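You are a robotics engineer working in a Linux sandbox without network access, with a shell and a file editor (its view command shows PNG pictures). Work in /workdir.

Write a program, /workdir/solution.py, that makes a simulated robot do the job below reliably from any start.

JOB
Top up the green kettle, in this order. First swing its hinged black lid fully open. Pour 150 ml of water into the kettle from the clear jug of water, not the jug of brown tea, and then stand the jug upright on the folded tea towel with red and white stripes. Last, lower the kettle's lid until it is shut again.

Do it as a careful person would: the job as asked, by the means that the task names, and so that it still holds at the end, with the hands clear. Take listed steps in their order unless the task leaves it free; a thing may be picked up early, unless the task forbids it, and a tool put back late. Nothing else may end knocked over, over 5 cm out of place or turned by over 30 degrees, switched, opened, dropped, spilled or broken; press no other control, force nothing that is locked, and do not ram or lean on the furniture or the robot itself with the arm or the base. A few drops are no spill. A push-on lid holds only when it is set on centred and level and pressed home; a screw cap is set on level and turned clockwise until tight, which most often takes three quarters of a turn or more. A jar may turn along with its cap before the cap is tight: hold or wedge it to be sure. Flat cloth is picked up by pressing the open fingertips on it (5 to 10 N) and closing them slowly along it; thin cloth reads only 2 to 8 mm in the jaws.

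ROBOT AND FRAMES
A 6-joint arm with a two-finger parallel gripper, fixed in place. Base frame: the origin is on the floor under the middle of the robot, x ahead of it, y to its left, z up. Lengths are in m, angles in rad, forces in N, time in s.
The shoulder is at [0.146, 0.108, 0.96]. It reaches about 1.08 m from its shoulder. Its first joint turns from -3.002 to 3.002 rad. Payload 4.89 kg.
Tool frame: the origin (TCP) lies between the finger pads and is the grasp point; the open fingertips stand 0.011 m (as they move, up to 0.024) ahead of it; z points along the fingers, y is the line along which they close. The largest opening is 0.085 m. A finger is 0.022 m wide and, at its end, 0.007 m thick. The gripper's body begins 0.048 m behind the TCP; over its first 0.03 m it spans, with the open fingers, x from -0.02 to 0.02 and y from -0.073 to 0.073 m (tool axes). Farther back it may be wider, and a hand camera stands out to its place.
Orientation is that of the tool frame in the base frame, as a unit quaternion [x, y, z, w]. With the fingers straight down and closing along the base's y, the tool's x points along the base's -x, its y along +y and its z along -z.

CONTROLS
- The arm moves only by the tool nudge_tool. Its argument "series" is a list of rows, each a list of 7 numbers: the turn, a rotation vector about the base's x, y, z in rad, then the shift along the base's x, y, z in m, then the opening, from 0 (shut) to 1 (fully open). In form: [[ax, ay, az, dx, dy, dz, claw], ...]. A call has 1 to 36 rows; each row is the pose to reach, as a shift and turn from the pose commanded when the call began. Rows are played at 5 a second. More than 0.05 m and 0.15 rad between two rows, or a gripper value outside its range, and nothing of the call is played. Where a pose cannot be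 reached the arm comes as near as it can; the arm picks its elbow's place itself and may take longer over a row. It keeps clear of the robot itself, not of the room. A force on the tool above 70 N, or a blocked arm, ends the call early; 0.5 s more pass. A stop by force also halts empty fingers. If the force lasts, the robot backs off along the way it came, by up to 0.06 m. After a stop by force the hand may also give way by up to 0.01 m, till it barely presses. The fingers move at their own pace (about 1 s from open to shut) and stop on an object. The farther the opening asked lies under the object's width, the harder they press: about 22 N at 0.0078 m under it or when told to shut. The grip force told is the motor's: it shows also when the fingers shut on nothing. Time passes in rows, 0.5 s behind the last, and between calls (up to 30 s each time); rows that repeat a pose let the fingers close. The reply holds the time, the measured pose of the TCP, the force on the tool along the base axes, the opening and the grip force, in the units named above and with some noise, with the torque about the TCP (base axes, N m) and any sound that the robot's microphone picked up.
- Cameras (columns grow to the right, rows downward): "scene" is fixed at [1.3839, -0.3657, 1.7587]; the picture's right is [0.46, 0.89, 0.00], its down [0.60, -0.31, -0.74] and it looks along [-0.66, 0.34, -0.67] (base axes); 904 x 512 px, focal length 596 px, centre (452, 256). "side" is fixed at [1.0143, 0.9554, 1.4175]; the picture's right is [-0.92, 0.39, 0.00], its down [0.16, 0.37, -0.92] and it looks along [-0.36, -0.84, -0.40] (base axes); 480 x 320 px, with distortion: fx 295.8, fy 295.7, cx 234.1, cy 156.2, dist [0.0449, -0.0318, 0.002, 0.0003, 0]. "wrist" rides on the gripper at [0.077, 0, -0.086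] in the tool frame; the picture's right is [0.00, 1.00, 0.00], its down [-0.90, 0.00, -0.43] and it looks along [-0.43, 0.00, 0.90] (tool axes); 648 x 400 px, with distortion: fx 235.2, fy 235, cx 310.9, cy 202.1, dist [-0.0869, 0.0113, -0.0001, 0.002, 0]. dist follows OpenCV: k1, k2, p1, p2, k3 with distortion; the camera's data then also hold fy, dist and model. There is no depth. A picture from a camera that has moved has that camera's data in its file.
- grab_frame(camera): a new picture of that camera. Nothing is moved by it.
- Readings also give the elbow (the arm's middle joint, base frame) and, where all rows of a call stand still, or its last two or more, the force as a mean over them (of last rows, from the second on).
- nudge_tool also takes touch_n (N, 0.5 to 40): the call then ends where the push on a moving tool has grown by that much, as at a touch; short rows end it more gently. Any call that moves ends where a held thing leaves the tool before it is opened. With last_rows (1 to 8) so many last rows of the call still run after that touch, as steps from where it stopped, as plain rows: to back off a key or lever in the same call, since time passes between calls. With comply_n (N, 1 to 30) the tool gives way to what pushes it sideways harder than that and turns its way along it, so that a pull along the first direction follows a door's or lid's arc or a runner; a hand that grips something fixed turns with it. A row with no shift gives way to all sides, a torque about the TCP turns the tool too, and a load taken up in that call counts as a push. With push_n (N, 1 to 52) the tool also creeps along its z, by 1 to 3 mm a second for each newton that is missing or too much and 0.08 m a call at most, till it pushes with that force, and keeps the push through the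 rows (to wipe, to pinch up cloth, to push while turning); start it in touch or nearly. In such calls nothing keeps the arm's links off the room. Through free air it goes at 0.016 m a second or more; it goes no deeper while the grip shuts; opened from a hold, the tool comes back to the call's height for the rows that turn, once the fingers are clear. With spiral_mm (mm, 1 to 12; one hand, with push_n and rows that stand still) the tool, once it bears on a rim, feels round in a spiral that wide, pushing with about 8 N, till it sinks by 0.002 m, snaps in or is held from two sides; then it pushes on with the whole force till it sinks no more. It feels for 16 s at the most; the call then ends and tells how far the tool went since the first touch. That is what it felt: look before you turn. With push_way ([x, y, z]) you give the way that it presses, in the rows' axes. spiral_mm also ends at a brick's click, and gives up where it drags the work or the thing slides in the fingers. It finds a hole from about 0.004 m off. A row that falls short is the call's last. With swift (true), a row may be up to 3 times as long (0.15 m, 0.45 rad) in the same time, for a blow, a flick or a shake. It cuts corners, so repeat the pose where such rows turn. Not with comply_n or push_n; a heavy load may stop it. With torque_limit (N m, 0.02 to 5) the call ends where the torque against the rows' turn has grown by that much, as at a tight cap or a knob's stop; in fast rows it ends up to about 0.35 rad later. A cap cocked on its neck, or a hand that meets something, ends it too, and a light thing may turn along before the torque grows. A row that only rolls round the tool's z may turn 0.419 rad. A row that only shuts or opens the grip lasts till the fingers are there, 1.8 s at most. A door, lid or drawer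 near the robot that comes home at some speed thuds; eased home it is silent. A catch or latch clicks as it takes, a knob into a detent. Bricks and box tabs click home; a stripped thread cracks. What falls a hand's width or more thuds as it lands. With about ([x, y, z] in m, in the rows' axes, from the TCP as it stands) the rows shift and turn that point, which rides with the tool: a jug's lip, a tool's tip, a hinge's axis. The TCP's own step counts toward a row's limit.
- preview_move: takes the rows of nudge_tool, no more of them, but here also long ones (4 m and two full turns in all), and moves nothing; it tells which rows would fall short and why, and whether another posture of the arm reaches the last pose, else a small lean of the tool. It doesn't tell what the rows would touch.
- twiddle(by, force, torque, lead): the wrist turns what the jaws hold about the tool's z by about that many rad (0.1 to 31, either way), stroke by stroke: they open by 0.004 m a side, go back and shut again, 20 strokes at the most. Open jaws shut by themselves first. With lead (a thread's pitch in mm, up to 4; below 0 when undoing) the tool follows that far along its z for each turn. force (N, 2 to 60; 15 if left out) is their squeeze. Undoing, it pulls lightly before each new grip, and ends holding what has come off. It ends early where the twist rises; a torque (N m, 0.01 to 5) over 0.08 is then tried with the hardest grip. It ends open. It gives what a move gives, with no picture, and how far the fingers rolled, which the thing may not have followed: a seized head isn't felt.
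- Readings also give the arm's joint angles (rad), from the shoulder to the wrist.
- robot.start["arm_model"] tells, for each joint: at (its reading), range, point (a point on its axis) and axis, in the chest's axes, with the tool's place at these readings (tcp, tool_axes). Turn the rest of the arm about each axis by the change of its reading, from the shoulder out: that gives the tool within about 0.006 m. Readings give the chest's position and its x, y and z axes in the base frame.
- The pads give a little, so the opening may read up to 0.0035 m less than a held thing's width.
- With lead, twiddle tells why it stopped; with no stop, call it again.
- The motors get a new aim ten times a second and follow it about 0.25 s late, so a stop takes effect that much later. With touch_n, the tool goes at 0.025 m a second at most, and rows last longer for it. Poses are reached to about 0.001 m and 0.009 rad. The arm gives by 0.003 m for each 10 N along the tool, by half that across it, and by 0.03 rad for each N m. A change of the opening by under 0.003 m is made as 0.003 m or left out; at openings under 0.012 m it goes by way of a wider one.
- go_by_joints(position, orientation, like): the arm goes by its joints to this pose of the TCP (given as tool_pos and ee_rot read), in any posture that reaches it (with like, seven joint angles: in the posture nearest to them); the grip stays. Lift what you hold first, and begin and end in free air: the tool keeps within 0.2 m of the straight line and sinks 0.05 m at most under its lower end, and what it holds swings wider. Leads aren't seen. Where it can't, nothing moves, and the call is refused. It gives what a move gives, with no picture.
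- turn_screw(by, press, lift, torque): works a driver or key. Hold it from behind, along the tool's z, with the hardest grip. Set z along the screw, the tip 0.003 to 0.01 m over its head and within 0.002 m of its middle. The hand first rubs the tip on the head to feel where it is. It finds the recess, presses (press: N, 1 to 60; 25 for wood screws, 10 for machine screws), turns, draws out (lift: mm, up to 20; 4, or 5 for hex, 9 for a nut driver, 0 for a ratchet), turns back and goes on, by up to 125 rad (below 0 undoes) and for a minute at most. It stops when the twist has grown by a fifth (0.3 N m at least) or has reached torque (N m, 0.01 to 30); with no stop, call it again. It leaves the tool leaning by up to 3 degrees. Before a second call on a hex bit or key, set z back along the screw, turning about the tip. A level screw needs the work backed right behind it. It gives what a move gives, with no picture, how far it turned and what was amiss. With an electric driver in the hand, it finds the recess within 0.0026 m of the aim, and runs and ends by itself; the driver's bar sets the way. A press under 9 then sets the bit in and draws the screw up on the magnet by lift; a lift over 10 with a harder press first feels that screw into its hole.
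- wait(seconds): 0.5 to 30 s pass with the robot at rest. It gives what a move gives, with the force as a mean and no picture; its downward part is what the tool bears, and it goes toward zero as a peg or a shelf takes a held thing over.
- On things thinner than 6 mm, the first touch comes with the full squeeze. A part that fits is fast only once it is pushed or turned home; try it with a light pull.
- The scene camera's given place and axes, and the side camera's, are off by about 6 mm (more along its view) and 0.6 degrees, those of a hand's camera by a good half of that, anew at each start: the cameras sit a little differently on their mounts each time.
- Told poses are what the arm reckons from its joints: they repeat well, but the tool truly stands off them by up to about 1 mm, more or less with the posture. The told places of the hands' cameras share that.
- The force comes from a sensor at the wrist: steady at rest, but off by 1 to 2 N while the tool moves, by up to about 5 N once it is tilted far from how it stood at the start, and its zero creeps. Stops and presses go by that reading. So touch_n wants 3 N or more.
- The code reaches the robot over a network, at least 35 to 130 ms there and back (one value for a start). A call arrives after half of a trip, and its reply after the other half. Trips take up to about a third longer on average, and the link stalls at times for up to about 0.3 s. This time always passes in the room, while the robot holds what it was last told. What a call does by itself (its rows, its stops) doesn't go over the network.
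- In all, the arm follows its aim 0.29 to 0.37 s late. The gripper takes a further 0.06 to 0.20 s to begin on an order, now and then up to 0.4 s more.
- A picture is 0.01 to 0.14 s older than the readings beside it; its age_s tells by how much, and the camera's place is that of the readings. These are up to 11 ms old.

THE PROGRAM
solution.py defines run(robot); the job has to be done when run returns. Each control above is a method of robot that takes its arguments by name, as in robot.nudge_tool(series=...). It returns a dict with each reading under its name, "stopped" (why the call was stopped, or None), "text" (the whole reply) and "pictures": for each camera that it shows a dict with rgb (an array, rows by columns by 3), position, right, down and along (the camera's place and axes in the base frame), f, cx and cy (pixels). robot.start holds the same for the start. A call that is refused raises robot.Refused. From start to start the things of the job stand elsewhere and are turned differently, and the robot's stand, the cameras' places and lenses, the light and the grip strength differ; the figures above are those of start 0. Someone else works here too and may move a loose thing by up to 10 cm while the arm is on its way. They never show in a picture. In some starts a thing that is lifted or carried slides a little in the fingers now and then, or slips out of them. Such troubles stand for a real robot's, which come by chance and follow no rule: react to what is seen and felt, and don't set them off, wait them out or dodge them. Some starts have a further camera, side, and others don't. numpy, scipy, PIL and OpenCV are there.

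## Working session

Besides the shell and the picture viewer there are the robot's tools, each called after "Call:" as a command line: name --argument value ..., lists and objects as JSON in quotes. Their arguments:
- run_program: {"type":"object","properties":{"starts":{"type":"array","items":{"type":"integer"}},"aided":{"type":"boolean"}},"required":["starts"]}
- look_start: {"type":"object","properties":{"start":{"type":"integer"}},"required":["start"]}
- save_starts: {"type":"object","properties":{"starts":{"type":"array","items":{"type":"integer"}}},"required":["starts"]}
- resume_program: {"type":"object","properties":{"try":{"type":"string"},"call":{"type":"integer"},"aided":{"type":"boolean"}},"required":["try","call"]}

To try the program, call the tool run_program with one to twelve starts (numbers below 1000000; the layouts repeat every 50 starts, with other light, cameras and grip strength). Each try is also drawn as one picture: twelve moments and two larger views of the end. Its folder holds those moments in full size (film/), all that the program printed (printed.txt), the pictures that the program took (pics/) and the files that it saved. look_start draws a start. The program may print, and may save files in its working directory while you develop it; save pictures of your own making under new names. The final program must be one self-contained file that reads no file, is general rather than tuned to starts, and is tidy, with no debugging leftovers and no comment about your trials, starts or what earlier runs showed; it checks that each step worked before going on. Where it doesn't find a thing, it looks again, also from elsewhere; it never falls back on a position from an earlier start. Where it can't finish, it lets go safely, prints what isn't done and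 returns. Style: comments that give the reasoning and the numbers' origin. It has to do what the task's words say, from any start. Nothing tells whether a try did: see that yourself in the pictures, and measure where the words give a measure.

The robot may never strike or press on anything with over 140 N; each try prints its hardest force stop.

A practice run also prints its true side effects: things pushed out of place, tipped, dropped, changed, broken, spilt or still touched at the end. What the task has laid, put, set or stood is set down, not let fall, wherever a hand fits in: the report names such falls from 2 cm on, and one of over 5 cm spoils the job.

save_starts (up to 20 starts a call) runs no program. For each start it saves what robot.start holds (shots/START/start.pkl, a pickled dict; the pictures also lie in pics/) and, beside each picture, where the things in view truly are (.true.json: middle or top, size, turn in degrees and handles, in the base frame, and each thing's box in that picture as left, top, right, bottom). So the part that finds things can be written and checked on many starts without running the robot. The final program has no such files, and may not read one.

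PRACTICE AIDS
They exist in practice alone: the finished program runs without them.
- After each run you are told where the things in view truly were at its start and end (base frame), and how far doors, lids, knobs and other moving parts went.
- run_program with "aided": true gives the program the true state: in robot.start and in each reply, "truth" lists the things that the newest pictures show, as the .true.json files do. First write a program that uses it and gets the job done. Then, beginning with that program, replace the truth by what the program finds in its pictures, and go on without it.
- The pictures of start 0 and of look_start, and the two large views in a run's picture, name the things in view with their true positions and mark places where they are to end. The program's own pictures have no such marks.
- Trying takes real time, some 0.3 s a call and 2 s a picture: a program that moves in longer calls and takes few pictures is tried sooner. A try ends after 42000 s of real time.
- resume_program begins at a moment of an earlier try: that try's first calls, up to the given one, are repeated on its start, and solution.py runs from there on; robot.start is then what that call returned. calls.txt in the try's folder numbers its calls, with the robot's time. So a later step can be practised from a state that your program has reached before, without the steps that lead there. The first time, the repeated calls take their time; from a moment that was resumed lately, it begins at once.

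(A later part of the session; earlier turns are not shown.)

```bash
cd /workdir && cat src/p6*
```

```text
# ---------------------------------------------------------------------------------------------
# Planning
# ---------------------------------------------------------------------------------------------

# The bowls, boxes, jars and glasses around the job's things are not modelled. They are up to
# 0.115 m high, so free moves stay above this level.
CLUTTER = COUNTER + 0.115


def choices(*options):
    """All combinations of the options, as one flat array for each."""
    return [grid.ravel() for grid in np.meshgrid(*options, indexing='ij')]


def degrees(*values):
    return np.array(values) * DEG


def cheapest(paths, costs, kinematics, is_clear):
    """The index of the cheapest path that the arm can follow and that is clear, or None."""
    costs = costs + 2 * kinematics.strain(paths)
    possible = np.flatnonzero(kinematics.follows(paths))
    return next((i for i in possible[np.argsort(costs[possible])] if is_clear(i)), None)


def route(kinematics, start, goal, spheres, things, held=None):
    """A path of poses from start to goal, straight in the joints or by way of one or two stops.
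    A jug that is held at this pose in the tool frame stays upright on the way."""
    both = np.array([start, goal])
    floor = min(CLUTTER, *(COUNTER + clearance(both, spheres, []) - 0.025))
    needed = min(0.025, *(clearance(both, spheres, things, floor) - 0.003))

    def leg(a, b):
        count = 3 + int(abs(b - a) @ [40, 40, 30, 15, 15, 8])       # about 2 cm a step
        poses = kinematics.forward(np.linspace(a, b, count))
        if held is not None:
            at_wrist = make_pose(held[:3, :3], -kinematics.hand * Z)
            poses = levelled(poses @ at_wrist) @ np.linalg.inv(at_wrist)
            poses[:, 2, 3] = np.maximum(poses[:, 2, 3], both[:, 2, 3].min())
        possible = kinematics.follows(poses[1:-1])
        return poses if possible and keeps_clear(poses, spheres, things, needed, floor) else None

    def stops(pose):
        """Postures above a pose and nearer to the robot, where the room is free."""
        poses = np.array([moved(pose, back * kinematics.inward(pose) + up * Z) for back, up in
                          [(0, 0.05), (0.06, 0.04), (0.04, 0.12), (0.12, 0.1), (0.15, 0.02),
                           (0.15, 0.22), (0.27, 0.1)]])
        joints = kinematics.inverse(poses)
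        return [[]] + [[q] for q in joints[kinematics.allows(joints)]]

    first, last = kinematics.inverse(both)
    ways = [np.array([first, *a, *b, last]) for a in stops(start) for b in stops(goal)]
    for way in sorted(ways, key=lambda w: length(np.diff(w[:, :5], axis=0)).sum() + 0.1 * len(w)):
        legs = list(itertools.takewhile(lambda poses: poses is not None, map(leg, way, way[1:])))
        if len(legs) == len(way) - 1:
            return np.concatenate(legs + [[goal]])
    return None


def viewpoints(arm, target, distances, elevations, things):
    """Reachable, clear tool poses whose camera has the target in sight above the fingers."""
    around = np.arange(0, 360, 20) * DEG
    distance, elevation, bearing, roll = choices(distances, elevations, around, around)
    cameras = (shift(target) @ turn(Z, bearing) @ turn(Y, -np.pi / 2 - elevation)
               @ shift(-distance[:, None] * Z) @ turn(Z, roll) @ turn(X, -9 * DEG))
    poses = cameras @ np.linalg.inv(arm.camera)
    poses = poses[arm.kinematics.allows(arm.kinematics.inverse(poses))]
    return poses[clearance(poses, hand_spheres(WIDE), things, CLUTTER) > 0.045]


@dataclass
class Stroke:
    """A way to swing the lid. The first and last two poses lead in and out."""
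    poses: np.ndarray
    angles: np.ndarray      # the lid's, for each pose
    opening: float          # of the jaws on the way in; a stroke with shut jaws only pushes


def best_stroke(arm, kettle, things, touching, apart, angles, costs, opening):
    """Choose among arcs of poses in the kettle's frame. `apart` is the way off the lid."""
    beside = moved(touching[:, [0, -1]], apart)
    away = beside @ shift(-0.045 * Z)
    paths = kettle.pose @ np.concatenate(
        [away[:, :1], beside[:, :1], touching, beside[:, 1:], away[:, 1:]], 1)
    angles, spheres = np.pad(angles, 2, 'edge'), hand_spheres(opening)
    if opening == 0:
        spheres[spheres[:, 3] < 0.005, 3] = 0       # the fingertips are meant to touch

    def is_clear(i):
        return (clearance(paths[i], spheres, things, CLUTTER).min() > 0.025 and all(
            clearance(pose, spheres, [replace(kettle, state=angle)]) > 0.002
            for pose, angle in zip(paths[i][::-1], angles[::-1])))

    costs = costs + 0.03 * length(arm.kinematics.inverse(paths[:, 0]) - arm.joints())
    best = cheapest(paths, costs, arm.kinematics, is_clear)
    return None if best is None else Stroke(paths[best], angles, opening)


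def holding_stroke(arm, kettle, things, target):
    """Swing the lid with the bar of its loop pinched. The round bar may roll in the jaws, so the
    hand need not turn as far as the lid does."""
    pitches = degrees(-62, -50, -35, -20, 0, 20, 35, 50, 62)
    flip, lean, first, last = choices([0, np.pi], degrees(-28, -14, 0, 14, 28), pitches, pitches)
    angles = np.linspace(kettle.state, target, 20)
    over_bar = make_pose(np.column_stack([Y, X, -Z]), np.zeros(3))
    hand = over_bar @ turn(Z, flip) @ turn(Y, lean) @ shift(-0.012 * Z)
    poses = (kettle.lid_frame(angles) @ shift(Kettle.BAR)
             @ turn(Y, np.linspace(first, last, len(angles), axis=1)) @ hand[:, None])
    costs = 0.25 * (first ** 2 + last ** 2) + 0.1 * abs(last - first) + 1.5 * lean ** 2
    costs += 2 * np.maximum(np.maximum(first + angles[0], last + angles[-1]) - 65 * DEG, 0)
    return best_stroke(arm, kettle, things, poses, np.zeros(3), angles, costs, 0.024)


def pushing_stroke(arm, kettle, things, target):
    """Swing a partly open lid with shut fingers, where its loop has swung out of reach: up by
    its underside, or down by hooking over its edge."""
    slopes = np.arange(0, 71, 10) * DEG
    bearing, roll, first, last = choices(np.arange(-60, 61, 15) * DEG, degrees(0, 90, 180, 270),
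                                         slopes, slopes)
    angles = np.linspace(kettle.state, target, 12)
    side, face, lever = ((-1, Kettle.LID_UNDER, 0.104) if target > kettle.state
                         else (1, Kettle.LID_TOP, 0.113))
    lids = kettle.lid_frame(angles)
    slope = np.linspace(first, last, len(angles), axis=1)
    poses = (shift(place(lids @ shift(-lever * X))) @ turn(Z, bearing)[:, None]
             @ turn(Y, np.pi / 2 + slope) @ turn(Z, np.pi + roll)[:, None] @ shift(-TIP * Z))
    # Back the fingers out of the lid, along its normal, until their edges only just touch it.
    edges = vector(*choices([-0.011, 0, 0.011], [-FINGER, FINGER], TIP - np.arange(0, 0.04, 0.002)))
    on_lid = apply(np.linalg.inv(lids) @ poses, edges) + Kettle.HINGE[0] * X
    depth = np.where(length(on_lid[..., :2]) < Kettle.LID_RADIUS, side * (face - on_lid[..., 2]), 0)
    normals = side * lids[:, :3, 2]
    poses = moved(poses, depth.max(-1)[..., None] * normals)
    askew = abs((poses[..., :3, 2] * normals).sum(-1))      # 1 where the fingers point at the face
    costs = (0.5 * bearing ** 2 + 0.3 * (roll != 0) + 0.3 * abs(last - first)
             + (1 - askew.min(1) if side < 0 else askew.max(1)))
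    return best_stroke(arm, kettle, things, poses, 0.012 * normals[[0, -1]], angles, costs, 0.0)


def lid_stroke(arm, kettle, things, target):
    """The next stroke toward the target: by the loop as far as that is in reach, else a push."""
    stroke = holding_stroke(arm, kettle, things, target)
    opening = target > kettle.state
    if stroke is None and opening and kettle.state > 15 * DEG:
        stroke = pushing_stroke(arm, kettle, things, target)
    now, then = (holding_stroke, pushing_stroke) if opening else (pushing_stroke, holding_stroke)
    for handover in degrees(60, 52, 44, 36, 28, 20):
        if stroke is None and (handover - kettle.state) * (1 if opening else -1) > 5 * DEG:
            spare = -3 * DEG if opening else 6 * DEG        # the first stroke may fall short
            if then(arm, replace(kettle, state=handover + spare), things, target):
                stroke = now(arm, kettle, things, handover)
    return stroke


def wall_grasp(around, mirror, lean, bite):
    """The tool's pose in the jug's frame, with the jaws astride the wall. They follow its taper
    and reach `bite` down it. A lean about the jaws' line, away from the camera, adds reach."""
    astride = make_pose(np.column_stack([mirror * Y, mirror * X, -Z]), np.zeros(3))
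    return (turn(Z, around) @ shift([Jug.RIM_RADIUS - 0.002, 0, Jug.HEIGHT]) @ turn(Y, Jug.TAPER)
            @ astride @ shift((bite - TIP) * Z) @ turn(Y, lean))


def bite_of(held):
    """How far the fingertips reach down the wall of a jug with this pose in the tool frame."""
    return Jug.HEIGHT - local(held, TIP * Z)[2]


def ways_up(kinematics, grasps, height, slants):
    """From each grasp 0.02 m straight up, then on to this height with the least of the slants
    toward the robot that its reach calls for. Returns the paths, and the slants or infinity."""
    share = np.array([0, 0, 0.33, 0.67, 1])[:, None]
    rise = np.array([0, 0.02, 0.02, 0.02, 0.02])[:, None] + share * (height - 0.02)
    back = np.array(slants)[:, None, None] * height * kinematics.inward(grasps)[:, None, None]
    paths = moved(grasps[:, None, None], share * back + rise * Z)
    slants = np.where(kinematics.follows(paths), slants, np.inf)
    return paths[np.arange(len(paths)), slants.argmin(1)], slants.min(1)


def ways_out(kinematics, grasps, held):
    """The same for the open jaws, which have little room while they are astride the wall."""
    return ways_up(kinematics, grasps, bite_of(held) + 0.02, [0, 0.1, 0.2])


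@dataclass
class Stand:
    """A way to lift the jug from a spot or, backward, to set it down there."""
    held: np.ndarray        # the jug's pose in the tool frame
    lift: np.ndarray        # the jug's poses, from standing to clear of the clutter
    leave: np.ndarray       # the empty hand's, from astride the wall to above the rim
    cost: float


def plan_stand(kinematics, spots, costs, held, things):
    """The best of these poses for the standing jug, or None."""
    grasps, spheres = spots @ np.linalg.inv(held), load_spheres(held)
    height = CLUTTER + 0.02 - place(spots)[0, 2]
    lifts, lift_slants = ways_up(kinematics, grasps, height, [0, 0.1, 0.25, 0.5, 0.8])
    exits, exit_slants = ways_out(kinematics, grasps, held)
    costs = costs + 0.6 * lift_slants + 3 * exit_slants
    best = cheapest(exits, costs, kinematics, lambda i: costs[i] < np.inf and min(
        clearance(lifts[i], spheres, things, 0).min(),
        clearance(exits[i], hand_spheres(ASTRIDE), things, 0).min()) > 0.008)
    return None if best is None else Stand(held, lifts[best] @ held, exits[best], costs[best])


def plan_towel(kinematics, towel, held, things, near):
    """The jug's foot leaves 0.037 m of the towel all round, so it may stand a little off its
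    middle. Its handle had best point to the worktop's free front."""
    yaw, nearer = choices(np.arange(0, 360, 10) * DEG, [0, 0.012, 0.024])
    spots = shift(towel + nearer[:, None] * kinematics.inward(shift(towel))) @ turn(Z, yaw)
    spin = abs(kinematics.inverse(spots @ np.linalg.inv(held)) - near)[:, 5]
    return plan_stand(kinematics, spots, 25 * nearer + 0.1 * (np.cos(yaw) + spin), held, things)


@dataclass
class Pour:
    """Where the jug's lip, the part of its rim opposite the jaws, is at each tilt. Places count
    from the middle of the kettle's mouth. The fields may be columns of choices."""
    held: np.ndarray
    brim: float             # the tilt at which the water reaches the lip
    bearing: float          # the way that the water runs
    beyond: float           # how far the pouring lip is past the middle
    beside: float           # and how far to the left of it
    gap: float              # between the jug's wall and the kettle's rim
    start: np.ndarray = 0   # the upright jug's lip
    short: np.ndarray = 0   # how far the poised jug's lip is from its pouring place
    haste: float = 1        # how much faster the jug tilts than it travels on the way there

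    BEYOND = 0.006          # the stream curls back under the lip before it falls
    EARLY = 3 * DEG         # the lip is in place this long before the water reaches it

    def lips(self, tilts):
        # The wall slopes down behind the lip by 90 degrees less the tilt and its 4 of taper.
        slope = np.maximum(86 * DEG - np.maximum(tilts, self.brim - self.EARLY), 0)
        height = (Kettle.MOUTH_RADIUS + self.beyond) * np.tan(slope) + self.gap / np.cos(slope)
        to_go = np.maximum(self.brim - self.EARLY - tilts, 0) / (POISE - self.EARLY)
        return (place(turn(Z, self.bearing) @ shift(vector(self.beyond, self.beside, height)))
                + to_go[:, None] * self.short)

    def poses(self, kettle, tilts, lips=None):
        tool = np.linalg.inv(self.held)
        lips = place(kettle.pose) + Kettle.HEIGHT * Z + (self.lips(tilts) if lips is None else lips)
        return (shift(lips) @ turn(Z, self.bearing) @ turn(Y, tilts)
                @ shift([-Jug.RIM_RADIUS, 0, -Jug.HEIGHT])
                @ turn(Z, np.pi - azimuth(place(tool))) @ tool)

    def approach(self, kettle):
        """The tool's poses from upright to poised."""
        share, poised = np.linspace(0, 1, 12), np.array([self.brim - POISE])
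        lips = self.start + share[:, None] * (self.lips(poised) - self.start)
        return self.poses(kettle, poised * np.minimum(self.haste * share, 1), lips)


def plan_pour(kinematics, kettle, held, water, amount, near, margin=0.007):
    """The best way to pour that begins near these joint angles, and its cost, or None.
    The hand passes over the kettle, so the water has to run roughly along the open lid."""
    brim, spheres = brim_tilt(water), load_spheres(held)
    tilts = np.linspace(brim - Pour.EARLY, peak_tilt(water, amount) + 3 * DEG, 3)
    bearing, beyond, beside, gap = (column[:, None] for column in choices(
        np.arange(0, 360, 5) * DEG, [Pour.BEYOND, Pour.BEYOND - 0.012], [0, 0.008, -0.008],
        [0.014, 0.024]))
    paths = Pour(held, brim, bearing, beyond, beside, gap).poses(kettle, tilts)
    costs = (50 * (Pour.BEYOND - beyond) + 20 * abs(beside) + 20 * gap
             + 2 * (heading(bearing) @ kettle.pose[:3, 0]) ** 2)[:, 0] + 2 * kinematics.strain(paths)
    costs += 0.12 * abs(kinematics.inverse(paths[:, 0]) - near).sum(-1)
    possible = np.flatnonzero(kinematics.follows(paths))

    around, away, raised, haste = choices(np.arange(0, 360, 30) * DEG, [0.13, 0.2],
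                                          [0, 0.03, 0.06], [1, 1.6])
    starts = away[:, None] * heading(around) + (0.075 + 1.5 * raised[:, None]) * Z
    shorts = 0.025 * heading(around) + raised[:, None] * Z
    for i in possible[np.argsort(costs[possible])]:
        if not keeps_clear(paths[i], spheres, [kettle], margin):
            continue
        way = (held, brim, bearing[i], beyond[i], beside[i], gap[i])
        approaches = Pour(*way, starts[:, None], shorts[:, None], haste[:, None]).approach(kettle)
        efforts = away + raised + 0.5 * abs(kinematics.inverse(approaches[:, 0]) - near)[:, 0]
        j = cheapest(approaches, efforts, kinematics, lambda j: keeps_clear(
            approaches[j][::-1], spheres, [kettle], margin + np.linspace(0, 0.02, approaches.shape[1])))
        if j is not None:
            return Pour(*way, starts[j], shorts[j], haste[j]), costs[i] + efforts[j]
    return None


def plan_grasp(kinematics, jug, kettle, towel, amount):
    """The grasp that serves best for lifting, pouring this amount and setting down, or None."""
    # A deep bite holds best, but the inner finger is to stay out of the water.
    bite, plans = np.clip(Jug.HEIGHT - jug.state - 0.004, 0.038, 0.052), []
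    for around, mirror, lean in zip(*choices(degrees(40, 70, 100, 125, -40, -70, -100, -125),
                                             [1, -1], degrees(0, 16, 30))):
        grasp = wall_grasp(around, mirror, lean, bite)
        held, near = np.linalg.inv(grasp), kinematics.inverse(jug.pose @ grasp)
        pick = plan_stand(kinematics, jug.pose[None], np.zeros(1), held, [kettle])
        put = pick and plan_towel(kinematics, towel, held, [kettle], near)
        # The jug will not sit in the jaws quite as planned, so some more room is asked for here.
        pour = put and (plan_pour(kinematics, kettle, held, volume(jug.state), amount, near, 0.01)
                        if amount else (None, 0))
        if pour:
            pick.cost += (kinematics.strain(pick.leave) + put.cost + pour[1]
                          + 0.2 * (abs(around) - 75 * DEG) ** 2 + 4 * lean)
            plans.append(pick)
    return min(plans, key=lambda plan: plan.cost, default=None)
```

```bash
cd /workdir && cat src/p7* dev/devhook.py dev/trace.py dev/ed.py
```

```text
# ---------------------------------------------------------------------------------------------
# The job
# ---------------------------------------------------------------------------------------------

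def need(condition, trouble):
    if not condition:
        raise Setback(trouble)


def hide_jug(views, jug):
    body = np.concatenate([ring(Jug.FOOT_RADIUS + 0.003, -0.002, 24),
                           ring(Jug.RIM_RADIUS + 0.003, Jug.HEIGHT, 24)])
    handle = np.concatenate([Jug.HANDLE + 0.007 * (X + side * Y + Z) for side in (1, -1)])
    for view, part in itertools.product(views, (body, handle)):
        view.mask(apply(jug.pose, part))


class Job:
    SHORTFALL = 10.0        # a smaller one is within what a further pour would miss by
    FIRM_BITE = 0.026       # the jug sags from 0.01 m down, and may slide by 0.016 m at once

    def __init__(self, robot):
        self.arm = Arm(robot)
        self.kinematics = self.arm.kinematics
        self.kettle = self.jug = self.towel = None      # as last seen standing
        self.calibrated = False
        self.kettle_exact = False   # whether the kettle was measured since the last survey
        self.held = None            # the jug's pose in the tool frame, while it is in the hand
        self.lift = None            # the tool's way up, while the gripped jug still stands
        self.firm = False           # whether the last look showed it sitting well there
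        self.water = None           # what the jug is expected to hold
        self.readings = []          # what it was seen to hold, in the hand, since the last pour
        self.filled = None          # what it held before the first pour

    # Getting about

    def things(self):
        return [thing for thing in (self.kettle, self.jug if self.held is None else None) if thing]

    def travel(self, *goals):
        """Go to the first of these poses to which a clear way is found. A jug that has just been
        gripped is lifted only when its way is known, so that it is not held longer than needed."""
        spheres = hand_spheres(self.arm.opening) if self.held is None else load_spheres(self.held)
        start = self.arm.pose if self.lift is None else self.lift[-1]
        for goal in goals:
            path = route(self.kinematics, start, goal, spheres, self.things(), self.held)
            if path is not None:
                lift, self.lift = self.lift, None
                if lift is not None:
                    self.arm.go(lift, speed=0.1)
                return self.arm.go(path)
        raise Setback('no clear way was found for the arm')

    # Looking

    def grips_wall(self):
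        """Flat pads on the curved wall of 0.003 m read up to about twice that."""
        return 0.002 < self.arm.width() < 0.0095

    def look(self):
        """A wrist picture. A jug in the hand is measured in it and then blanked out."""
        arm = self.arm
        view = arm.look(exact=self.held is None)
        if self.held is not None:
            need(self.grips_wall(), 'the jug has slipped out of the hand')
            jug, share = fit_in_hand(Jug(arm.pose @ self.held), view,
                                     place(arm.pose @ shift(TIP / 2 * Z)))
            if share > 0.55:
                self.held = np.linalg.inv(arm.pose) @ jug.pose
                if tilt_of(jug.pose) < 10 * DEG and (level := water_level(jug, view)):
                    self.readings.append(volume(level, tilt_of(jug.pose)))
            self.firm = share > 0.55 and bite_of(self.held) > self.FIRM_BITE
            hide_jug([view], Jug(arm.pose @ self.held))
        return view

    def survey(self):
        """Find the things on the worktop, looking from more places for as long as one is missing."""
        views, self.kettle_exact = [], False
        for x, y in [(0.47, 0.25), (0.47, -0.12), (0.4, -0.35), (0.4, 0.45), (0.53, 0.05)]:
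            # From here the camera looks down by 40 degrees and the hand clears the open lid.
            camera = shift([x, y, COUNTER + 0.48]) @ turn(Z, np.pi / 2) @ turn(X, 130 * DEG)
            self.travel(camera @ np.linalg.inv(self.arm.camera))
            self.arm.grip(WIDE)
            views.append(self.look())
            if len(views) > 1 and self.locate(views[-3:] + self.arm.look_fixed()):
                return
        raise Setback('the kettle, the jug of water and the towel were not all found')

    def locate(self, views):
        kettle = find(Kettle, views, self.kettle.state if self.kettle else 0.0)
        jug = find(Jug, views)
        if jug:
            hide_jug(views, jug)
        towel = find_towel(views)
        self.kettle, self.jug = kettle or self.kettle, jug or self.jug
        self.towel = self.towel if towel is None else towel
        return kettle and jug and towel is not None

    def views_of(self, target, distances, count):
        """Pictures of a point from sides, and with turns of the camera, that differ well."""
        poses = viewpoints(self.arm, target, distances, degrees(45, 57), self.things())
        joints, sights = self.kinematics.inverse(poses), unit(place(poses @ self.arm.camera) - target)
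        views, sameness = [], 0
        for _ in range(count):
            costs = sameness + abs(joints - self.arm.joints()) @ [1, 1, 1, 0.7, 0.7, 0.5]
            self.travel(*poses[np.argsort(costs)[:12]])
            self.arm.grip(WIDE)
            views.append(self.look())
            sameness += 6 * ramp(length(sights - unit(place(views[-1].told) - target)), 0.7, 0)
            if not self.calibrated:
                sameness += 6 * ramp(length(turn_between(self.arm.pose, poses)), 1.5, 0)
        return views

    def measure(self, thing, height, distances, play):
        """Fit a thing to close pictures. The first time, this also calibrates the wrist camera's
        mount, which is some mm off; a third picture and the worktop's height tell the two apart."""
        count, reaches, mount_play = ((2, (6, 4, 3), np.zeros(6)) if self.calibrated else
                                      (3, (14, 8, 4, 3), np.repeat([0.005, 0.006], 3)))
        views = self.views_of(place(thing.pose) + height * Z, distances, count)
        thing = fit(oriented(thing, views, 25), views, play, reaches, mount_play=mount_play)
        need(min(support(thing, [view])[0] for view in views) > 0.5,
             f'the {type(thing).__name__.lower()} is not where it was seen')
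        self.arm.mount, self.calibrated = views[0].mount, True
        return thing, views

    def measure_kettle(self):
        self.kettle, _ = self.measure(self.kettle, 0.15 + 0.04 * np.sin(self.kettle.state),
                                      [0.25, 0.29], [0.01, 0.01, 0.001, 0, 0, 0.08, 0.08])
        self.kettle_exact = True

    def measure_jug(self):
        """The jug may stand on the worktop or on the towel, so its height is left open."""
        jug, views = self.measure(self.jug, 0.09, [0.21, 0.24],
                                  [0.01, 0.01, 0.01, 0.02, 0.02, 0.08, 0])
        levels = [level for view in views if (level := water_level(jug, view))]
        # Only water is greener than the dry wall, so this also tells it from tea.
        need(levels or self.filled, 'no water shows in the jug')
        self.jug = replace(jug, state=np.mean(levels or jug.state))
        return views

    def confirm(self, thing):
        """Make sure that nobody has moved a thing since it was measured."""
        views, leeway = [self.look()], 0.005
        if support(thing, views)[1] < 30:
            views, leeway = self.arm.look_fixed(), 0.025    # those cameras may be 2 cm off
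        for view in views:
            seen = fit(thing, [view], [leeway, leeway, 0.001, 0, 0, 0.02, 0.01], (10, 6, 4))
            if (support(seen, [view], spread=1.8)[0] > 0.5
                    and length(place(seen.pose) - place(thing.pose)) < leeway):
                return
        raise Setback(f'the {type(thing).__name__.lower()} is not where it was measured')

    # The lid

    def swing_lid(self, target):
        for _ in range(4):
            self.measure_kettle()
            # The angle is measured to 1 degree; an unlatched lid stands open by 2.5.
            if self.kettle.state > target - 1.5 * DEG if target else self.kettle.state < 1.2 * DEG:
                return
            # Two degrees past the end make up for the play of the bar in the jaws.
            stroke = lid_stroke(self.arm, self.kettle, [self.jug], target + (2 if target else -2) * DEG)
            need(stroke, 'the lid is out of reach')
            self.make_stroke(stroke)
        raise Setback('the lid does not stay where it is put')

    def make_stroke(self, stroke):
        arm = self.arm
        arm.grip(stroke.opening)
        self.travel(stroke.poses[0])
        self.confirm(self.kettle)
        finished = False
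        try:
            arm.go(stroke.poses[1:2], speed=0.025, touch_n=5)
            self.confirm(self.kettle)
            if stroke.opening:
                arm.grip(0)
                need(0.005 < arm.width() < 0.012, "the jaws missed the lid's bar of 0.008 m")
            arm.heard = ''
            finished = arm.glide(stroke.poses[2:-2], speed=0.022, spin=0.25, touch_n=15)
            if stroke.angles[-1] < 0 and length(place(arm.pose - stroke.poses[-3])) < 0.01:
                self.press_home()
            self.kettle = replace(self.kettle, state=np.clip(stroke.angles[-1], 0, Kettle.OPEN))
        finally:
            arm.grip(stroke.opening)
            arm.glide(stroke.poses[-2:] if finished else [arm.pose @ shift(-0.045 * Z)], speed=0.06)

    def press_home(self):
        """Press the lid down until its catch clicks, which may take up to 40 N. The arm acts as a
        spring, of about 10 N for each 0.004 m, so it is eased off before the jaws open."""
        arm = self.arm
        for _ in range(4):
            if 'click' not in arm.heard:
                arm.go([moved(arm.pose, -0.004 * Z)], speed=0.01)
        arm.go([moved(arm.pose, place(arm.measured() - arm.pose) - 0.001 * Z)], speed=0.02)

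    def open_lid(self):
        self.swing_lid(Kettle.OPEN)

    def shut_lid(self):
        self.swing_lid(0.0)

    # Taking the jug and setting it down

    def holding(self, poses):
        """The tool's poses for these of the jug."""
        return poses @ np.linalg.inv(self.held)

    def take_jug(self, amount):
        """Grip the jug, as just measured, in such a way that this amount can be poured."""
        arm = self.arm
        stand = plan_grasp(self.kinematics, self.jug, self.kettle, self.towel, amount)
        need(stand, 'the jug cannot be taken in a way that serves')
        arm.grip(ASTRIDE)
        self.travel(stand.leave[-1])
        self.confirm(self.jug)
        try:
            arm.go(stand.leave[::-1], speed=0.025, touch_n=5)
            self.confirm(self.jug)
            arm.grip(0)
            need(self.grips_wall(), "the jaws missed the jug's wall")
        except Setback:
            arm.grip(ASTRIDE)
            arm.glide(stand.leave[-1:], speed=0.06)
            raise
        self.held = stand.held
        self.lift = self.holding(stand.lift[1:])
        self.look()
        need(self.firm, 'the jug does not sit firmly in the hand')

    def lower(self, stand):
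        """Set the jug down. The last 0.03 m are felt for, as it may have slid since it was seen."""
        arm, spot = self.arm, stand.lift[0]
        arm.go(self.holding([*stand.lift[:1:-1], moved(spot, 0.03 * Z)]), speed=0.1)
        arm.glide(self.holding([moved(spot, (COUNTER - 0.009 - place(spot)[2]) * Z)]),
                  speed=0.012, touch_n=4)
        need(self.grips_wall(), 'the jug has slipped out of the hand')
        need(arm.reading['stopped'], 'nothing bears the jug where it is to stand')
        self.jug = replace(self.jug, pose=levelled(arm.pose @ self.held))
        self.let_go()

    def let_go(self):
        paths, _ = ways_out(self.kinematics, self.arm.pose[None], self.held)
        self.held = self.lift = None
        self.arm.grip(ASTRIDE)
        self.arm.glide(paths[0], speed=0.05)

    def put_back(self):
        """Stand the jug where it was taken from, or as near to that as the arm now reaches."""
        yaw, nearer = choices(degrees(0, 15, -15, 30, -30), [0, 0.01, 0.02])
        spots = moved(levelled(self.jug.pose) @ turn(Z, yaw),
                      nearer[:, None] * self.kinematics.inward(self.jug.pose))
        stand = plan_stand(self.kinematics, spots, 5 * abs(yaw) + 100 * nearer, self.held, self.things())
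        need(stand, 'the jug cannot be put back')
        self.travel(self.holding(stand.lift[-1]))
        self.lower(stand)

    # The water

    def gauge(self):
        """What the jug in the hand holds. Readings agree within 3 ml, unless a wrong line is read."""
        amounts = [amount for amount in self.readings if abs(amount - self.water) < 40]
        need(amounts, 'the water line is not seen where it is expected')
        return np.median(amounts)

    def missing(self, water):
        return AMOUNT - (self.filled - water if self.filled else 0)

    def pour(self):
        if not self.kettle_exact:
            self.open_lid()
        self.measure_jug()
        self.water = volume(self.jug.state)
        self.take_jug(max(self.missing(self.water), self.SHORTFALL))
        for _ in range(4):
            if self.missing(self.gauge()) < self.SHORTFALL:
                print(f'{self.filled - self.gauge():.0f} ml poured')
                return
            self.pour_once()
        raise Setback('too little water has run out')

    def pour_once(self):
        arm, water = self.arm, self.gauge()
        plan = plan_pour(self.kinematics, self.kettle, self.held, water, self.missing(water),
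                         arm.joints())
        need(plan, 'the kettle cannot be poured into with this grasp')
        self.travel(plan[0].approach(self.kettle)[0])
        self.confirm(self.kettle)
        need(self.firm, 'the jug has slid in the hand')
        approach = replace(plan[0], held=self.held).approach(self.kettle)
        try:
            arm.go(approach, speed=0.15, spin=0.5)
            # The jug's weight now turns it the other way in the jaws, so it is measured again.
            self.confirm(self.kettle)
            self.tip(replace(plan[0], held=self.held))
        finally:
            reached = length(place(approach) - place(arm.pose)).argmin()
            arm.glide(approach[reached::-1], speed=0.15, spin=0.5)
        self.look()
        if self.missing(self.gauge()) > self.SHORTFALL:
            self.look()         # the water may have been swaying

    def tip(self, pour):
        water = self.gauge()
        amount = self.missing(water)
        poses = pour.poses(self.kettle, pour_tilts(water, peak_tilt(water, amount)))
        need(self.firm and self.kinematics.strain(poses) < 0.8
             and keeps_clear(poses, load_spheres(self.held), [self.kettle], 0.003),
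             'the jug has slid in the hand')
        self.filled, self.water, self.readings = self.filled or water, water - amount, []
        need(self.arm.play(poses), 'the pour was cut short')

    # The towel

    def carry_to_towel(self):
        for _ in range(3):
            stand = plan_towel(self.kinematics, self.towel, self.held, self.things(), self.arm.joints())
            need(stand, 'the towel cannot be reached with this grasp')
            self.travel(self.holding(stand.lift[-1]))
            views = [self.look()] + self.arm.look_fixed()
            hide_jug(views, Jug(self.arm.pose @ self.held))
            towel = find_towel(views)
            need(towel is not None, 'the towel is not where it was seen')
            if length(towel - self.towel) < 0.025:      # past the jug it is seen no better than that
                return self.lower(stand)
            self.towel = towel
        raise Setback('the towel does not stay in its place')

    def stand_jug(self):
        for _ in range(3):
            if self.held is not None:
                self.carry_to_towel()
            views = self.measure_jug()
            hide_jug(views, self.jug)
            towel = find_towel(views)
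            if towel is not None:
                self.towel, off = towel, length((place(self.jug.pose) - towel)[:2])
                if off < TOWEL_SIDE / 2 - Jug.FOOT_RADIUS and tilt_of(self.jug.pose) < 5 * DEG:
                    return
            self.take_jug(0)
        raise Setback('the jug does not stand on the towel')

    # Setbacks

    def free_hand(self):
        if self.held is not None and self.lift is None and self.grips_wall():
            self.put_back()
        elif self.held is not None:
            self.let_go()

    def attempt(self, step, tries=5):
        """After a setback, the hand is freed and everything is looked for anew."""
        for count in range(tries):
            try:
                if count or self.kettle is None:
                    self.free_hand()
                    self.survey()
                step()
                return True
            except (Setback, self.arm.robot.Refused) as trouble:
                print(f'setback: {trouble}')
        return False

    def withdraw(self):
        self.free_hand()
        self.travel(self.arm.home)


def run(robot):
    job = Job(robot)
    steps = [(job.open_lid, "opening the kettle's lid"), (job.pour, 'pouring 150 ml'),
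             (job.stand_jug, 'standing the jug on the towel'), (job.shut_lid, 'shutting the lid')]
    while steps and job.attempt(steps[0][0]):
        print(f'done: {steps.pop(0)[1]}')
    if not job.attempt(job.withdraw, tries=1):
        steps.append((job.withdraw, 'getting the hand clear'))
    if steps:
        print('not done: ' + ', '.join(name for _, name in steps))
# ---- development only
import pickle as _pk
TRUTH={}
import builtins as _b
def print(*a):
    with open('log.txt','a') as f: _b.print(*a,file=f)
    if str(a[0]).startswith(('setback','not done','END')) or 'ml poured' in str(a[0]): _b.print(*a)
class Spy:
    def __init__(s,r): s.r=r; s.start=r.start; s.Refused=r.Refused; s.n=0; s.last=r.start; s.tag=''; s.note(r.start)
    def note(s,rep):
        for t in rep.get('truth',[]) or []: TRUTH[t['name']]=t
    def grab_frame(s,camera):
        import sys
        rep=s.r.grab_frame(camera=camera); s.note(rep); s.n+=1
        f=sys._getframe(1)
        while f.f_code.co_name in ('look','look_fixed','<listcomp>'): f=f.f_back
        d=dict(rep); d['truth']=list(TRUTH.values()); d['reading']={k:v for k,v in s.last.items() if k not in('pictures','truth','text')}
        P=dict(d['pictures'][camera]); P['png']=cv2.imencode('.png',P.pop('rgb'))[1].tobytes(); d['pictures']={camera:P}
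        _pk.dump(d,open(f'f{s.n:02d}_{camera}_{f.f_code.co_name}{s.tag}.pkl','wb')); return rep
    def __getattr__(s,k):
        def call(**kw):
            rep=getattr(s.r,k)(**kw); s.note(rep)
            if 'tool_pos' in rep: s.last=rep
            ex=[l for l in rep['text'].split('\n') if not l.startswith('joints allow') and l.split(':')[0] not in ('time','tool_pos','ee_rot','contact_force','mean force','ft_torque','grip_width','finger_force','joint angles','elbow','chest position','chest axes')]
            if ex and 'as much as was asked' not in str(ex) or len(ex)>1: print('TEXT',rep.get('time'),[e[:120] for e in ex])
            return rep
        return call
def true_jug(T=TRUTH,level=0.065):
    t=T['water jug']; y=t['yaw']*DEG; c=np.array(t['centre'])-0.0207*heading(y); return Jug(shift([c[0],c[1],c[2]-0.065])@turn(Z,y),level)
def true_kettle(T=TRUTH):
    l=T['kettle lid']; y=np.arctan2(-l['axis'][0],l['axis'][1])
    if 'kettle' in T: y+=wrap(T['kettle']['yaw']*DEG-y)/2
    c=np.array(l['pivot'])-0.063*heading(y)
    if abs(l['now'])<1: c=(c+l['centre'])/2
    return Kettle(standing(c[0],c[1],y),l['now']*DEG)
# ---- development only: tracing
import time as _t
np.set_printoptions(precision=2,suppress=True,linewidth=200)
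def _diff(a,b): return f"d={(place(a.pose)-place(b.pose))*1000} r={turn_between(b.pose,a.pose)/DEG}"
def _true(th):
    try: t=true_kettle() if isinstance(th,Kettle) else true_jug()
    except KeyError: return f'at {place(th.pose)*1000} yaw {azimuth(th.pose[:3,0])/DEG:.1f} tilt {tilt_of(th.pose)/DEG:.1f}'+(f' lid {th.state/DEG:.1f}' if isinstance(th,Kettle) else '')
    return _diff(th,t)+(f' lid {th.state/DEG:.1f}/{t.state/DEG:.1f}' if isinstance(th,Kettle) else '')
def _wrap(cls,name,after):
    f=getattr(cls,name)
    def g(s,*a,**k):
        r=f(s,*a,**k); after(s,r,*a,**k); return r
    setattr(cls,name,g)
def _T(j): return f"[{j.arm.reading['time']:.0f}s f{j.arm.robot.n}]"
_wrap(Job,'locate',lambda j,r,v: print(_T(j),'locate',bool(r),j.kettle and _true(j.kettle),'|',j.jug and _true(j.jug),'| towel',None if j.towel is None else j.towel*1000))
_wrap(Job,'measure',lambda j,r,*a: print(_T(j),'measure',type(r[0]).__name__,_true(r[0]),'sup',[f'{support(r[0],[v])[0]:.2f}/{support(r[0],[v])[1]}' for v in r[1]],'mount',j.arm.mount*1000,*([[round(volume(water_level(r[0],v) or 0)) for v in r[1]]] if isinstance(r[0],Jug) else [])))
def _conf(j,th):
    try: _confirm(j,th)
    finally:
        v=j.view
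        if support(th,[v])[1]>3:
            s=fit(th,[v],[.005,.005,.001,0,0,.02,.01],(10,6,4)); print(_T(j),'confirm',type(th).__name__,'%.2f/%d'%support(s,[v],spread=1.8),'%.1f mm'%length((place(s.pose)-place(th.pose))*1000))
_confirm=Job.confirm; Job.confirm=_conf
_fih=fit_in_hand; _share=[0]
def fit_in_hand(*a):
    r=_fih(*a); _share[0]=r[1]; return r
def _looked(j,v):
    j.view=v
    if j.held is not None: print(_T(j),f'inhand {_share[0]:.2f} bite {bite_of(j.held)*1000:.1f} tilt {tilt_of(j.arm.pose@j.held)/DEG:.1f}/{TRUTH.get("water jug",{}).get("tilt")} w {j.arm.width()*1000:.1f} ml',np.array(j.readings[-1:]))
_wrap(Job,'look',_looked)
_wrap(Arm,'grip',lambda a,r,o: o==0 and print('  shut',a.width(),a.reading['finger_force'],a.reading['contact_force']))
_wrap(Arm,'glide',lambda a,r,p,**k: ('touch_n' in k or not r) and print('  glide',list(k.values()),r,str(a.reading['stopped'])[:50],a.reading['contact_force'],'left',(place(p[-1])-place(a.measured()))*1000))
def _fn(name,after):
    f=globals()[name]
    def g(*a):
        t=_t.time(); r=f(*a); print('  '+name,f'{_t.time()-t:.1f}s',None if r is None else after(r)); return r
    globals()[name]=g
_fn('lid_stroke',lambda s:f"{'hold' if s.opening else 'push'} {s.angles[0]/DEG:.0f}>{s.angles[-1]/DEG:.0f} el {np.arcsin(np.clip(-s.poses[[2,-3],2,2],-1,1))/DEG}")
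_fn('plan_grasp',lambda g:f"around {azimuth(place(np.linalg.inv(g.held)))/DEG:.0f} lean {np.arccos(-g.held[2,2])/DEG:.0f} bite {bite_of(g.held)*1000:.0f}")
_fn('find_towel',lambda t:t*1000)
def _tip(j,p):
    w=j.gauge(); a=j.missing(w)
    print(_T(j),f'TIP water {w:.1f} amount {a:.1f} brim {p.brim/DEG:.1f} peak {peak_tilt(w,a)/DEG:.2f} bearing {p.bearing/DEG} beyond {p.beyond*1000} beside {p.beside*1000} gap {p.gap*1000} short {p.short*1000}')
    if DRY: j.filled,j.water,j.readings=w+a,w,[]
    else: _realtip(j,p)
_realtip=Job.tip; Job.tip=_tip
_run=run
def run(robot):
    t=_t.time(); r=Spy(robot); _run(r); print('END sim',r.last['time'],'real',round(_t.time()-t))
def sub(f,a,b,n=1):
    f='/workdir/'+f; s=open(f).read(); assert s.count(a)>=1,(f,a); open(f,'w').write(s.replace(a,b,n))
def cut(f,a,b,new=''):
    f='/workdir/'+f; s=open(f).read(); i=s.index(a); j=s.index(b,i) if b else len(s); open(f,'w').write(s[:i]+new+s[j:])
```

```bash
cd /workdir && for s in 1 3 4 7 9 11 12 14 15 17 18 19; do echo "=== $s"; grep -E "inhand|TIP|setback|poured|measure Jug|plan_grasp" runs/024_start$s/log.txt | cut -c1-200; done
```

```text
=== 1
[99s f17] measure Jug d=[-0.3  -0.48  0.2 ] r=[0.07 0.12 0.12] sup ['0.84/234', '0.91/204'] mount [-0.38 -0.61 -5.53  2.34 -1.85 -0.87] [447, 444]
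  plan_grasp 1.7s around 40 lean 4 bite 45
[113s f20] inhand 0.92 bite 44.5 tilt 0.1/0 w 6.5 ml [438.19]
[118s f21] inhand 0.87 bite 43.5 tilt 0.6/1 w 6.5 ml [436.]
[121s f22] inhand 0.91 bite 43.8 tilt 32.5/33 w 6.5 ml [436.]
[121s f22] TIP water 437.1 amount 150.0 brim 46.5 peak 62.12 bearing [245.] beyond [6.] beside [0.] gap [14.] short [ 0. 25.  0.]
[129s f23] inhand 0.88 bite 43.8 tilt 0.1/0 w 6.5 ml [292.83]
144 ml poured
[132s f24] inhand 0.82 bite 43.3 tilt 0.2/0 w 6.5 ml [292.76]
[152s f28] measure Jug d=[ 0.42 -0.36 -0.3 ] r=[-0.14  0.14 -0.8 ] sup ['0.86/244', '0.85/199'] mount [-0.38 -0.61 -5.53  2.34 -1.85 -0.87] [296, 294]
=== 3
[72s f13] measure Jug d=[-0.13  0.34 -0.44] r=[-0.08  0.17  0.32] sup ['0.89/246', '0.89/246'] mount [-0.57 -3.79  2.46  1.27  3.68  0.32] [419, 425]
  plan_grasp 3.6s around -100 lean 4 bite 48
[94s f16] inhand 0.83 bite 48.5 tilt 0.1/0 w 5.3 ml [415.54]
[103s f17] inhand 0.80 bite 47.1 tilt 0.7/1 w 5.3 ml [415.25]
[106s f18] inhand 0.70 bite 47.1 tilt 33.9/34 w 5.3 ml [415.25]
[106s f20] TIP water 415.4 amount 150.0 brim 48.5 peak 63.67 bearing [170.] beyond [6.] beside [0.] gap [24.] short [-21.65  12.5   60.  ]
[116s f21] inhand 0.79 bite 46.7 tilt 0.7/1 w 4.5 ml [254.]
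161 ml poured
[123s f22] inhand 0.80 bite 46.8 tilt 0.2/0 w 4.5 ml [247.34]
[143s f26] measure Jug d=[-0.08  0.85 -1.25] r=[-0.03 -0.07  0.07] sup ['0.85/245', '0.86/221'] mount [-0.57 -3.79  2.46  1.27  3.68  0.32] [257, 257]
=== 4
[74s f13] measure Jug d=[ 0.89 -0.66  0.12] r=[ 0.09 -0.01  0.02] sup ['0.93/245', '0.85/248'] mount [ 0.3  -3.61  3.11  1.17 -2.03 -2.32] [431, 439]
  plan_grasp 2.4s around -40 lean 4 bite 46
[88s f16] inhand 0.83 bite 46.3 tilt 0.2/0 w 6.1 ml [430.45]
[96s f17] inhand 0.87 bite 43.2 tilt 1.3/1 w 2.9 ml [426.63]
[99s f18] inhand 0.85 bite 38.9 tilt 32.4/33 w 2.9 ml [426.63]
[99s f18] TIP water 428.5 amount 150.0 brim 47.2 peak 62.73 bearing [240.] beyond [6.] beside [0.] gap [14.] short [ 0. 25. 30.]
[107s f19] inhand 0.88 bite 40.4 tilt 0.3/0 w 2.9 ml [278.46]
150 ml poured
[112s f20] inhand 0.79 bite 40.0 tilt 0.5/0 w 2.9 ml [278.97]
[131s f24] measure Jug d=[ 0.18 -0.52 -0.07] r=[0.05 0.04 0.36] sup ['0.86/245', '0.87/246'] mount [ 0.3  -3.61  3.11  1.17 -2.03 -2.32] [281, 282]
=== 7
[109s f17] measure Jug d=[-0.22 -0.53 -0.37] r=[-0.1   0.03 -0.15] sup ['0.82/221', '0.83/249'] mount [ 0.36 -1.14 -3.54 -4.11 -0.3  -2.18] [352, 352]
  plan_grasp 2.3s around 100 lean 4 bite 52
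[130s f20] inhand 0.88 bite 51.8 tilt 0.0/0 w 5.6 ml [347.08]
[137s f21] inhand 0.65 bite 52.3 tilt 1.6/1 w 5.6 ml [341.84]
[141s f22] inhand 0.78 bite 51.4 tilt 38.5/39 w 5.6 ml [341.84]
[141s f22] TIP water 344.5 amount 150.0 brim 53.9 peak 69.14 bearing [125.] beyond [6.] beside [8.] gap [14.] short [-21.65  12.5   60.  ]
[149s f23] inhand 0.58 bite 51.6 tilt 1.2/1 w 5.6 ml [183.55]
161 ml poured
[154s f24] inhand 0.70 bite 51.6 tilt 0.6/1 w 5.6 ml [176.46]
[175s f28] measure Jug d=[-0.05  0.12 -0.72] r=[-0.1   0.15 -0.12] sup ['0.73/245', '0.85/245'] mount [ 0.36 -1.14 -3.54 -4.11 -0.3  -2.18] [186, 192]
=== 9
[69s f13] measure Jug d=[1.55 0.12 0.41] r=[-0.05 -0.1   0.09] sup ['0.88/221', '0.81/220'] mount [  3.13  -1.46 -12.62   5.27   4.19  -0.42] [334, 330]
  plan_grasp 2.2s around 40 lean 4 bite 52
[91s f16] inhand 0.87 bite 51.8 tilt 0.2/0 w 6.0 ml [326.16]
[101s f17] inhand 0.87 bite 51.8 tilt 0.7/1 w 6.0 ml [324.87]
[105s f20] inhand 0.85 bite 50.9 tilt 40.6/41 w 6.0 ml [324.87]
[105s f20] TIP water 325.5 amount 150.0 brim 55.4 peak 70.76 bearing [190.] beyond [6.] beside [0.] gap [24.] short [-12.5   21.65  60.  ]
[114s f21] inhand 0.87 bite 51.5 tilt 0.2/0 w 6.0 ml [158.56]
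167 ml poured
[120s f22] inhand 0.82 bite 51.4 tilt 0.4/0 w 5.6 ml [160.23]
[140s f26] measure Jug d=[ 1.15 -0.34 -0.03] r=[-0.17  0.03 -0.31] sup ['0.82/241', '0.78/247'] mount [  3.13  -1.46 -12.62   5.27   4.19  -0.42] [157, 168]
=== 11
[106s f17] measure Jug d=[ 0.03 -0.69 -0.3 ] r=[-0.19  0.01 -0.31] sup ['0.83/246', '0.83/249'] mount [-3.51  2.74 -1.99 -3.4   2.89 -3.34] [447, 443]
  plan_grasp 2.5s around -70 lean 4 bite 45
[123s f20] inhand 0.82 bite 44.9 tilt 0.3/0 w 6.4 ml [437.9]
[130s f21] inhand 0.81 bite 44.2 tilt 0.3/0 w 6.4 ml [436.96]
[133s f24] inhand 0.82 bite 44.6 tilt 32.5/32 w 6.4 ml [436.96]
[133s f24] TIP water 437.4 amount 150.0 brim 46.5 peak 62.10 bearing [215.] beyond [6.] beside [0.] gap [14.] short [-12.5   21.65  30.  ]
[142s f25] inhand 0.85 bite 44.3 tilt 0.3/0 w 6.4 ml [291.62]
146 ml poured
[147s f26] inhand 0.79 bite 44.1 tilt 0.4/0 w 6.4 ml [288.44]
[167s f30] measure Jug d=[ 0.18  0.03 -1.06] r=[-0.16  0.18  0.39] sup ['0.72/246', '0.90/245'] mount [-3.51  2.74 -1.99 -3.4   2.89 -3.34] [291, 293]
=== 12
[103s f17] measure Jug d=[-1.11 -0.01  0.23] r=[-0.09  0.06  0.79] sup ['0.89/205', '0.84/245'] mount [ 0.56 -3.04 -0.81  3.71 -1.09 -5.48] [414, 414]
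  plan_grasp 2.1s around -40 lean 4 bite 49
[119s f20] inhand 0.92 bite 49.4 tilt 0.1/0 w 6.5 ml [409.59]
[125s f21] inhand 0.79 bite 48.9 tilt 0.8/1 w 6.5 ml [409.51]
[128s f22] inhand 0.92 bite 50.4 tilt 35.1/35 w 6.5 ml [409.51]
[128s f22] TIP water 409.6 amount 150.0 brim 49.0 peak 64.09 bearing [100.] beyond [6.] beside [0.] gap [14.] short [-12.5   21.65  60.  ]
[137s f23] inhand 0.79 bite 49.2 tilt 0.1/0 w 6.5 ml [269.]
141 ml poured
[142s f24] inhand 0.88 bite 48.7 tilt 0.3/0 w 6.5 ml [260.89]
[163s f28] measure Jug d=[-0.13 -0.2  -0.42] r=[-0.15  0.01 -0.17] sup ['0.88/211', '0.85/245'] mount [ 0.56 -3.04 -0.81  3.71 -1.09 -5.48] [267, 270]
=== 14
[71s f13] measure Jug d=[ 1.09 -0.16 -0.41] r=[-0.1  -0.03 -0.04] sup ['0.92/246', '0.83/245'] mount [ 3.47  0.52 -4.87 -6.08 -7.51  0.81] [345, 345]
  plan_grasp 1.6s around -70 lean 4 bite 52
[85s f16] inhand 0.85 bite 52.6 tilt 0.3/0 w 6.4 ml [338.94]
[91s f17] inhand 0.81 bite 52.1 tilt 0.4/0 w 6.4 ml [340.06]
[95s f18] inhand 0.79 bite 51.5 tilt 40.1/40 w 6.4 ml [340.06]
[95s f18] TIP water 339.5 amount 150.0 brim 54.5 peak 69.56 bearing [180.] beyond [6.] beside [0.] gap [24.] short [-21.65  12.5   60.  ]
[104s f19] inhand 0.81 bite 51.9 tilt 0.2/0 w 6.4 ml [177.33]
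162 ml poured
[108s f20] inhand 0.77 bite 51.9 tilt 0.3/0 w 6.4 ml [171.87]
[129s f24] measure Jug d=[ 0.56  0.27 -0.76] r=[ 0.01 -0.24 -0.35] sup ['0.82/245', '0.74/242'] mount [ 3.47  0.52 -4.87 -6.08 -7.51  0.81] [183, 185]
=== 15
[79s f13] measure Jug d=[ 0.57 -1.61  0.05] r=[-0.23 -0.02  0.01] sup ['0.94/244', '0.84/248'] mount [ 3.92 -2.42  0.6   2.36 -4.74  7.05] [403, 403]
  plan_grasp 2.7s around 40 lean 4 bite 51
[98s f16] inhand 0.90 bite 51.4 tilt 0.3/0 w 6.4 ml [398.39]
[104s f17] inhand 0.91 bite 51.3 tilt 0.7/1 w 6.4 ml [396.]
[108s f18] inhand 0.89 bite 50.5 tilt 35.5/36 w 6.4 ml [396.]
[108s f18] TIP water 397.2 amount 150.0 brim 50.0 peak 65.01 bearing [235.] beyond [6.] beside [0.] gap [14.] short [ 0. 25.  0.]
[116s f19] inhand 0.90 bite 51.3 tilt 0.2/0 w 6.4 ml [335.21]
setback: the water line is not seen where it is expected
[164s f27] measure Jug d=[ 0.76 -2.87 -0.04] r=[-0.24 -0.13 -0.06] sup ['0.93/246', '0.91/246'] mount [ 3.92 -2.42  0.6   2.36 -4.74  7.05] [245, 244]
  plan_grasp 4.1s around 40 lean 4 bite 52
[184s f30] inhand 0.91 bite 52.1 tilt 0.3/0 w 6.4 ml [242.32]
155 ml poured
[190s f31] inhand 0.88 bite 51.5 tilt 0.4/1 w 6.4 ml [232.03]
[212s f35] measure Jug d=[ 2.13 -1.97 -0.49] r=[-0.11 -0.21  0.18] sup ['0.85/210', '0.88/246'] mount [ 3.92 -2.42  0.6   2.36 -4.74  7.05] [241, 243]
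=== 17
[72s f13] measure Jug d=[-0.8  -1.26 -0.16] r=[-0.2   0.19  0.32] sup ['0.84/220', '0.84/200'] mount [ 6.47 -1.38  7.21  2.06  4.6  -0.41] [411, 413]
  plan_grasp 2.8s around 70 lean 4 bite 50
[88s f16] inhand 0.87 bite 50.3 tilt 0.1/0 w 6.4 ml [402.88]
[94s f17] inhand 0.86 bite 49.8 tilt 0.4/1 w 6.4 ml [401.92]
[97s f18] inhand 0.87 bite 47.1 tilt 35.3/36 w 6.0 ml [401.92]
[97s f18] TIP water 402.4 amount 150.0 brim 49.6 peak 64.62 bearing [270.] beyond [6.] beside [0.] gap [14.] short [ 0. 25.  0.]
[105s f19] inhand 0.88 bite 47.2 tilt 0.9/1 w 6.0 ml [244.33]
158 ml poured
[110s f20] inhand 0.81 bite 46.8 tilt 0.3/0 w 6.0 ml [237.14]
[129s f24] measure Jug d=[-0.58 -1.11 -0.54] r=[-0.14  0.3   0.14] sup ['0.81/217', '0.81/247'] mount [ 6.47 -1.38  7.21  2.06  4.6  -0.41] [248, 248]
=== 18
[74s f13] measure Jug d=[ 0.68 -0.36  0.26] r=[-0.13  0.01 -0.58] sup ['0.90/245', '0.77/245'] mount [-1.44  1.29  0.1   0.05 -0.86  1.6 ] [443, 437]
  plan_grasp 4.4s around -100 lean 4 bite 45
[93s f16] inhand 0.88 bite 45.5 tilt 0.1/0 w 5.2 ml [436.98]
[99s f17] inhand 0.83 bite 45.6 tilt 0.8/1 w 5.2 ml [442.3]
[102s f18] inhand 0.90 bite 44.3 tilt 32.3/32 w 5.2 ml [442.3]
[102s f18] TIP water 439.6 amount 150.0 brim 46.6 peak 61.94 bearing [170.] beyond [6.] beside [0.] gap [24.] short [-21.65  12.5   60.  ]
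[111s f19] inhand 0.78 bite 45.1 tilt 0.2/0 w 5.2 ml [291.19]
148 ml poured
[116s f20] inhand 0.80 bite 45.1 tilt 0.1/0 w 5.2 ml [288.21]
[136s f24] measure Jug d=[ 0.4  -0.34 -0.6 ] r=[-0.1  -0.18  0.19] sup ['0.85/203', '0.87/245'] mount [-1.44  1.29  0.1   0.05 -0.86  1.6 ] [296, 293]
=== 19
[71s f13] measure Jug d=[-1.01  0.14 -0.21] r=[-0.05  0.11  0.28] sup ['0.88/246', '0.93/245'] mount [ 1.01  0.34 -6.94  4.22 -2.55 -3.37] [466, 464]
  plan_grasp 3.2s around 100 lean 4 bite 42
[90s f16] inhand 0.94 bite 41.3 tilt 0.1/0 w 5.6 ml [458.6]
[98s f17] inhand 0.90 bite 41.4 tilt 0.9/1 w 5.6 ml [457.08]
[102s f18] inhand 0.88 bite 40.1 tilt 29.8/30 w 5.6 ml [457.08]
[102s f18] TIP water 457.8 amount 150.0 brim 44.6 peak 60.68 bearing [165.] beyond [6.] beside [0.] gap [24.] short [-25.   0.  60.]
[110s f19] inhand 0.88 bite 40.4 tilt 0.4/0 w 5.6 ml [305.02]
153 ml poured
[115s f20] inhand 0.65 bite 40.0 tilt 0.3/0 w 5.6 ml [303.61]
[135s f24] measure Jug d=[-0.48 -0.26 -1.12] r=[-0.13  0.27 -0.1 ] sup ['0.85/231', '0.76/212'] mount [ 1.01  0.34 -6.94  4.22 -2.55 -3.37] [311, 312]
```

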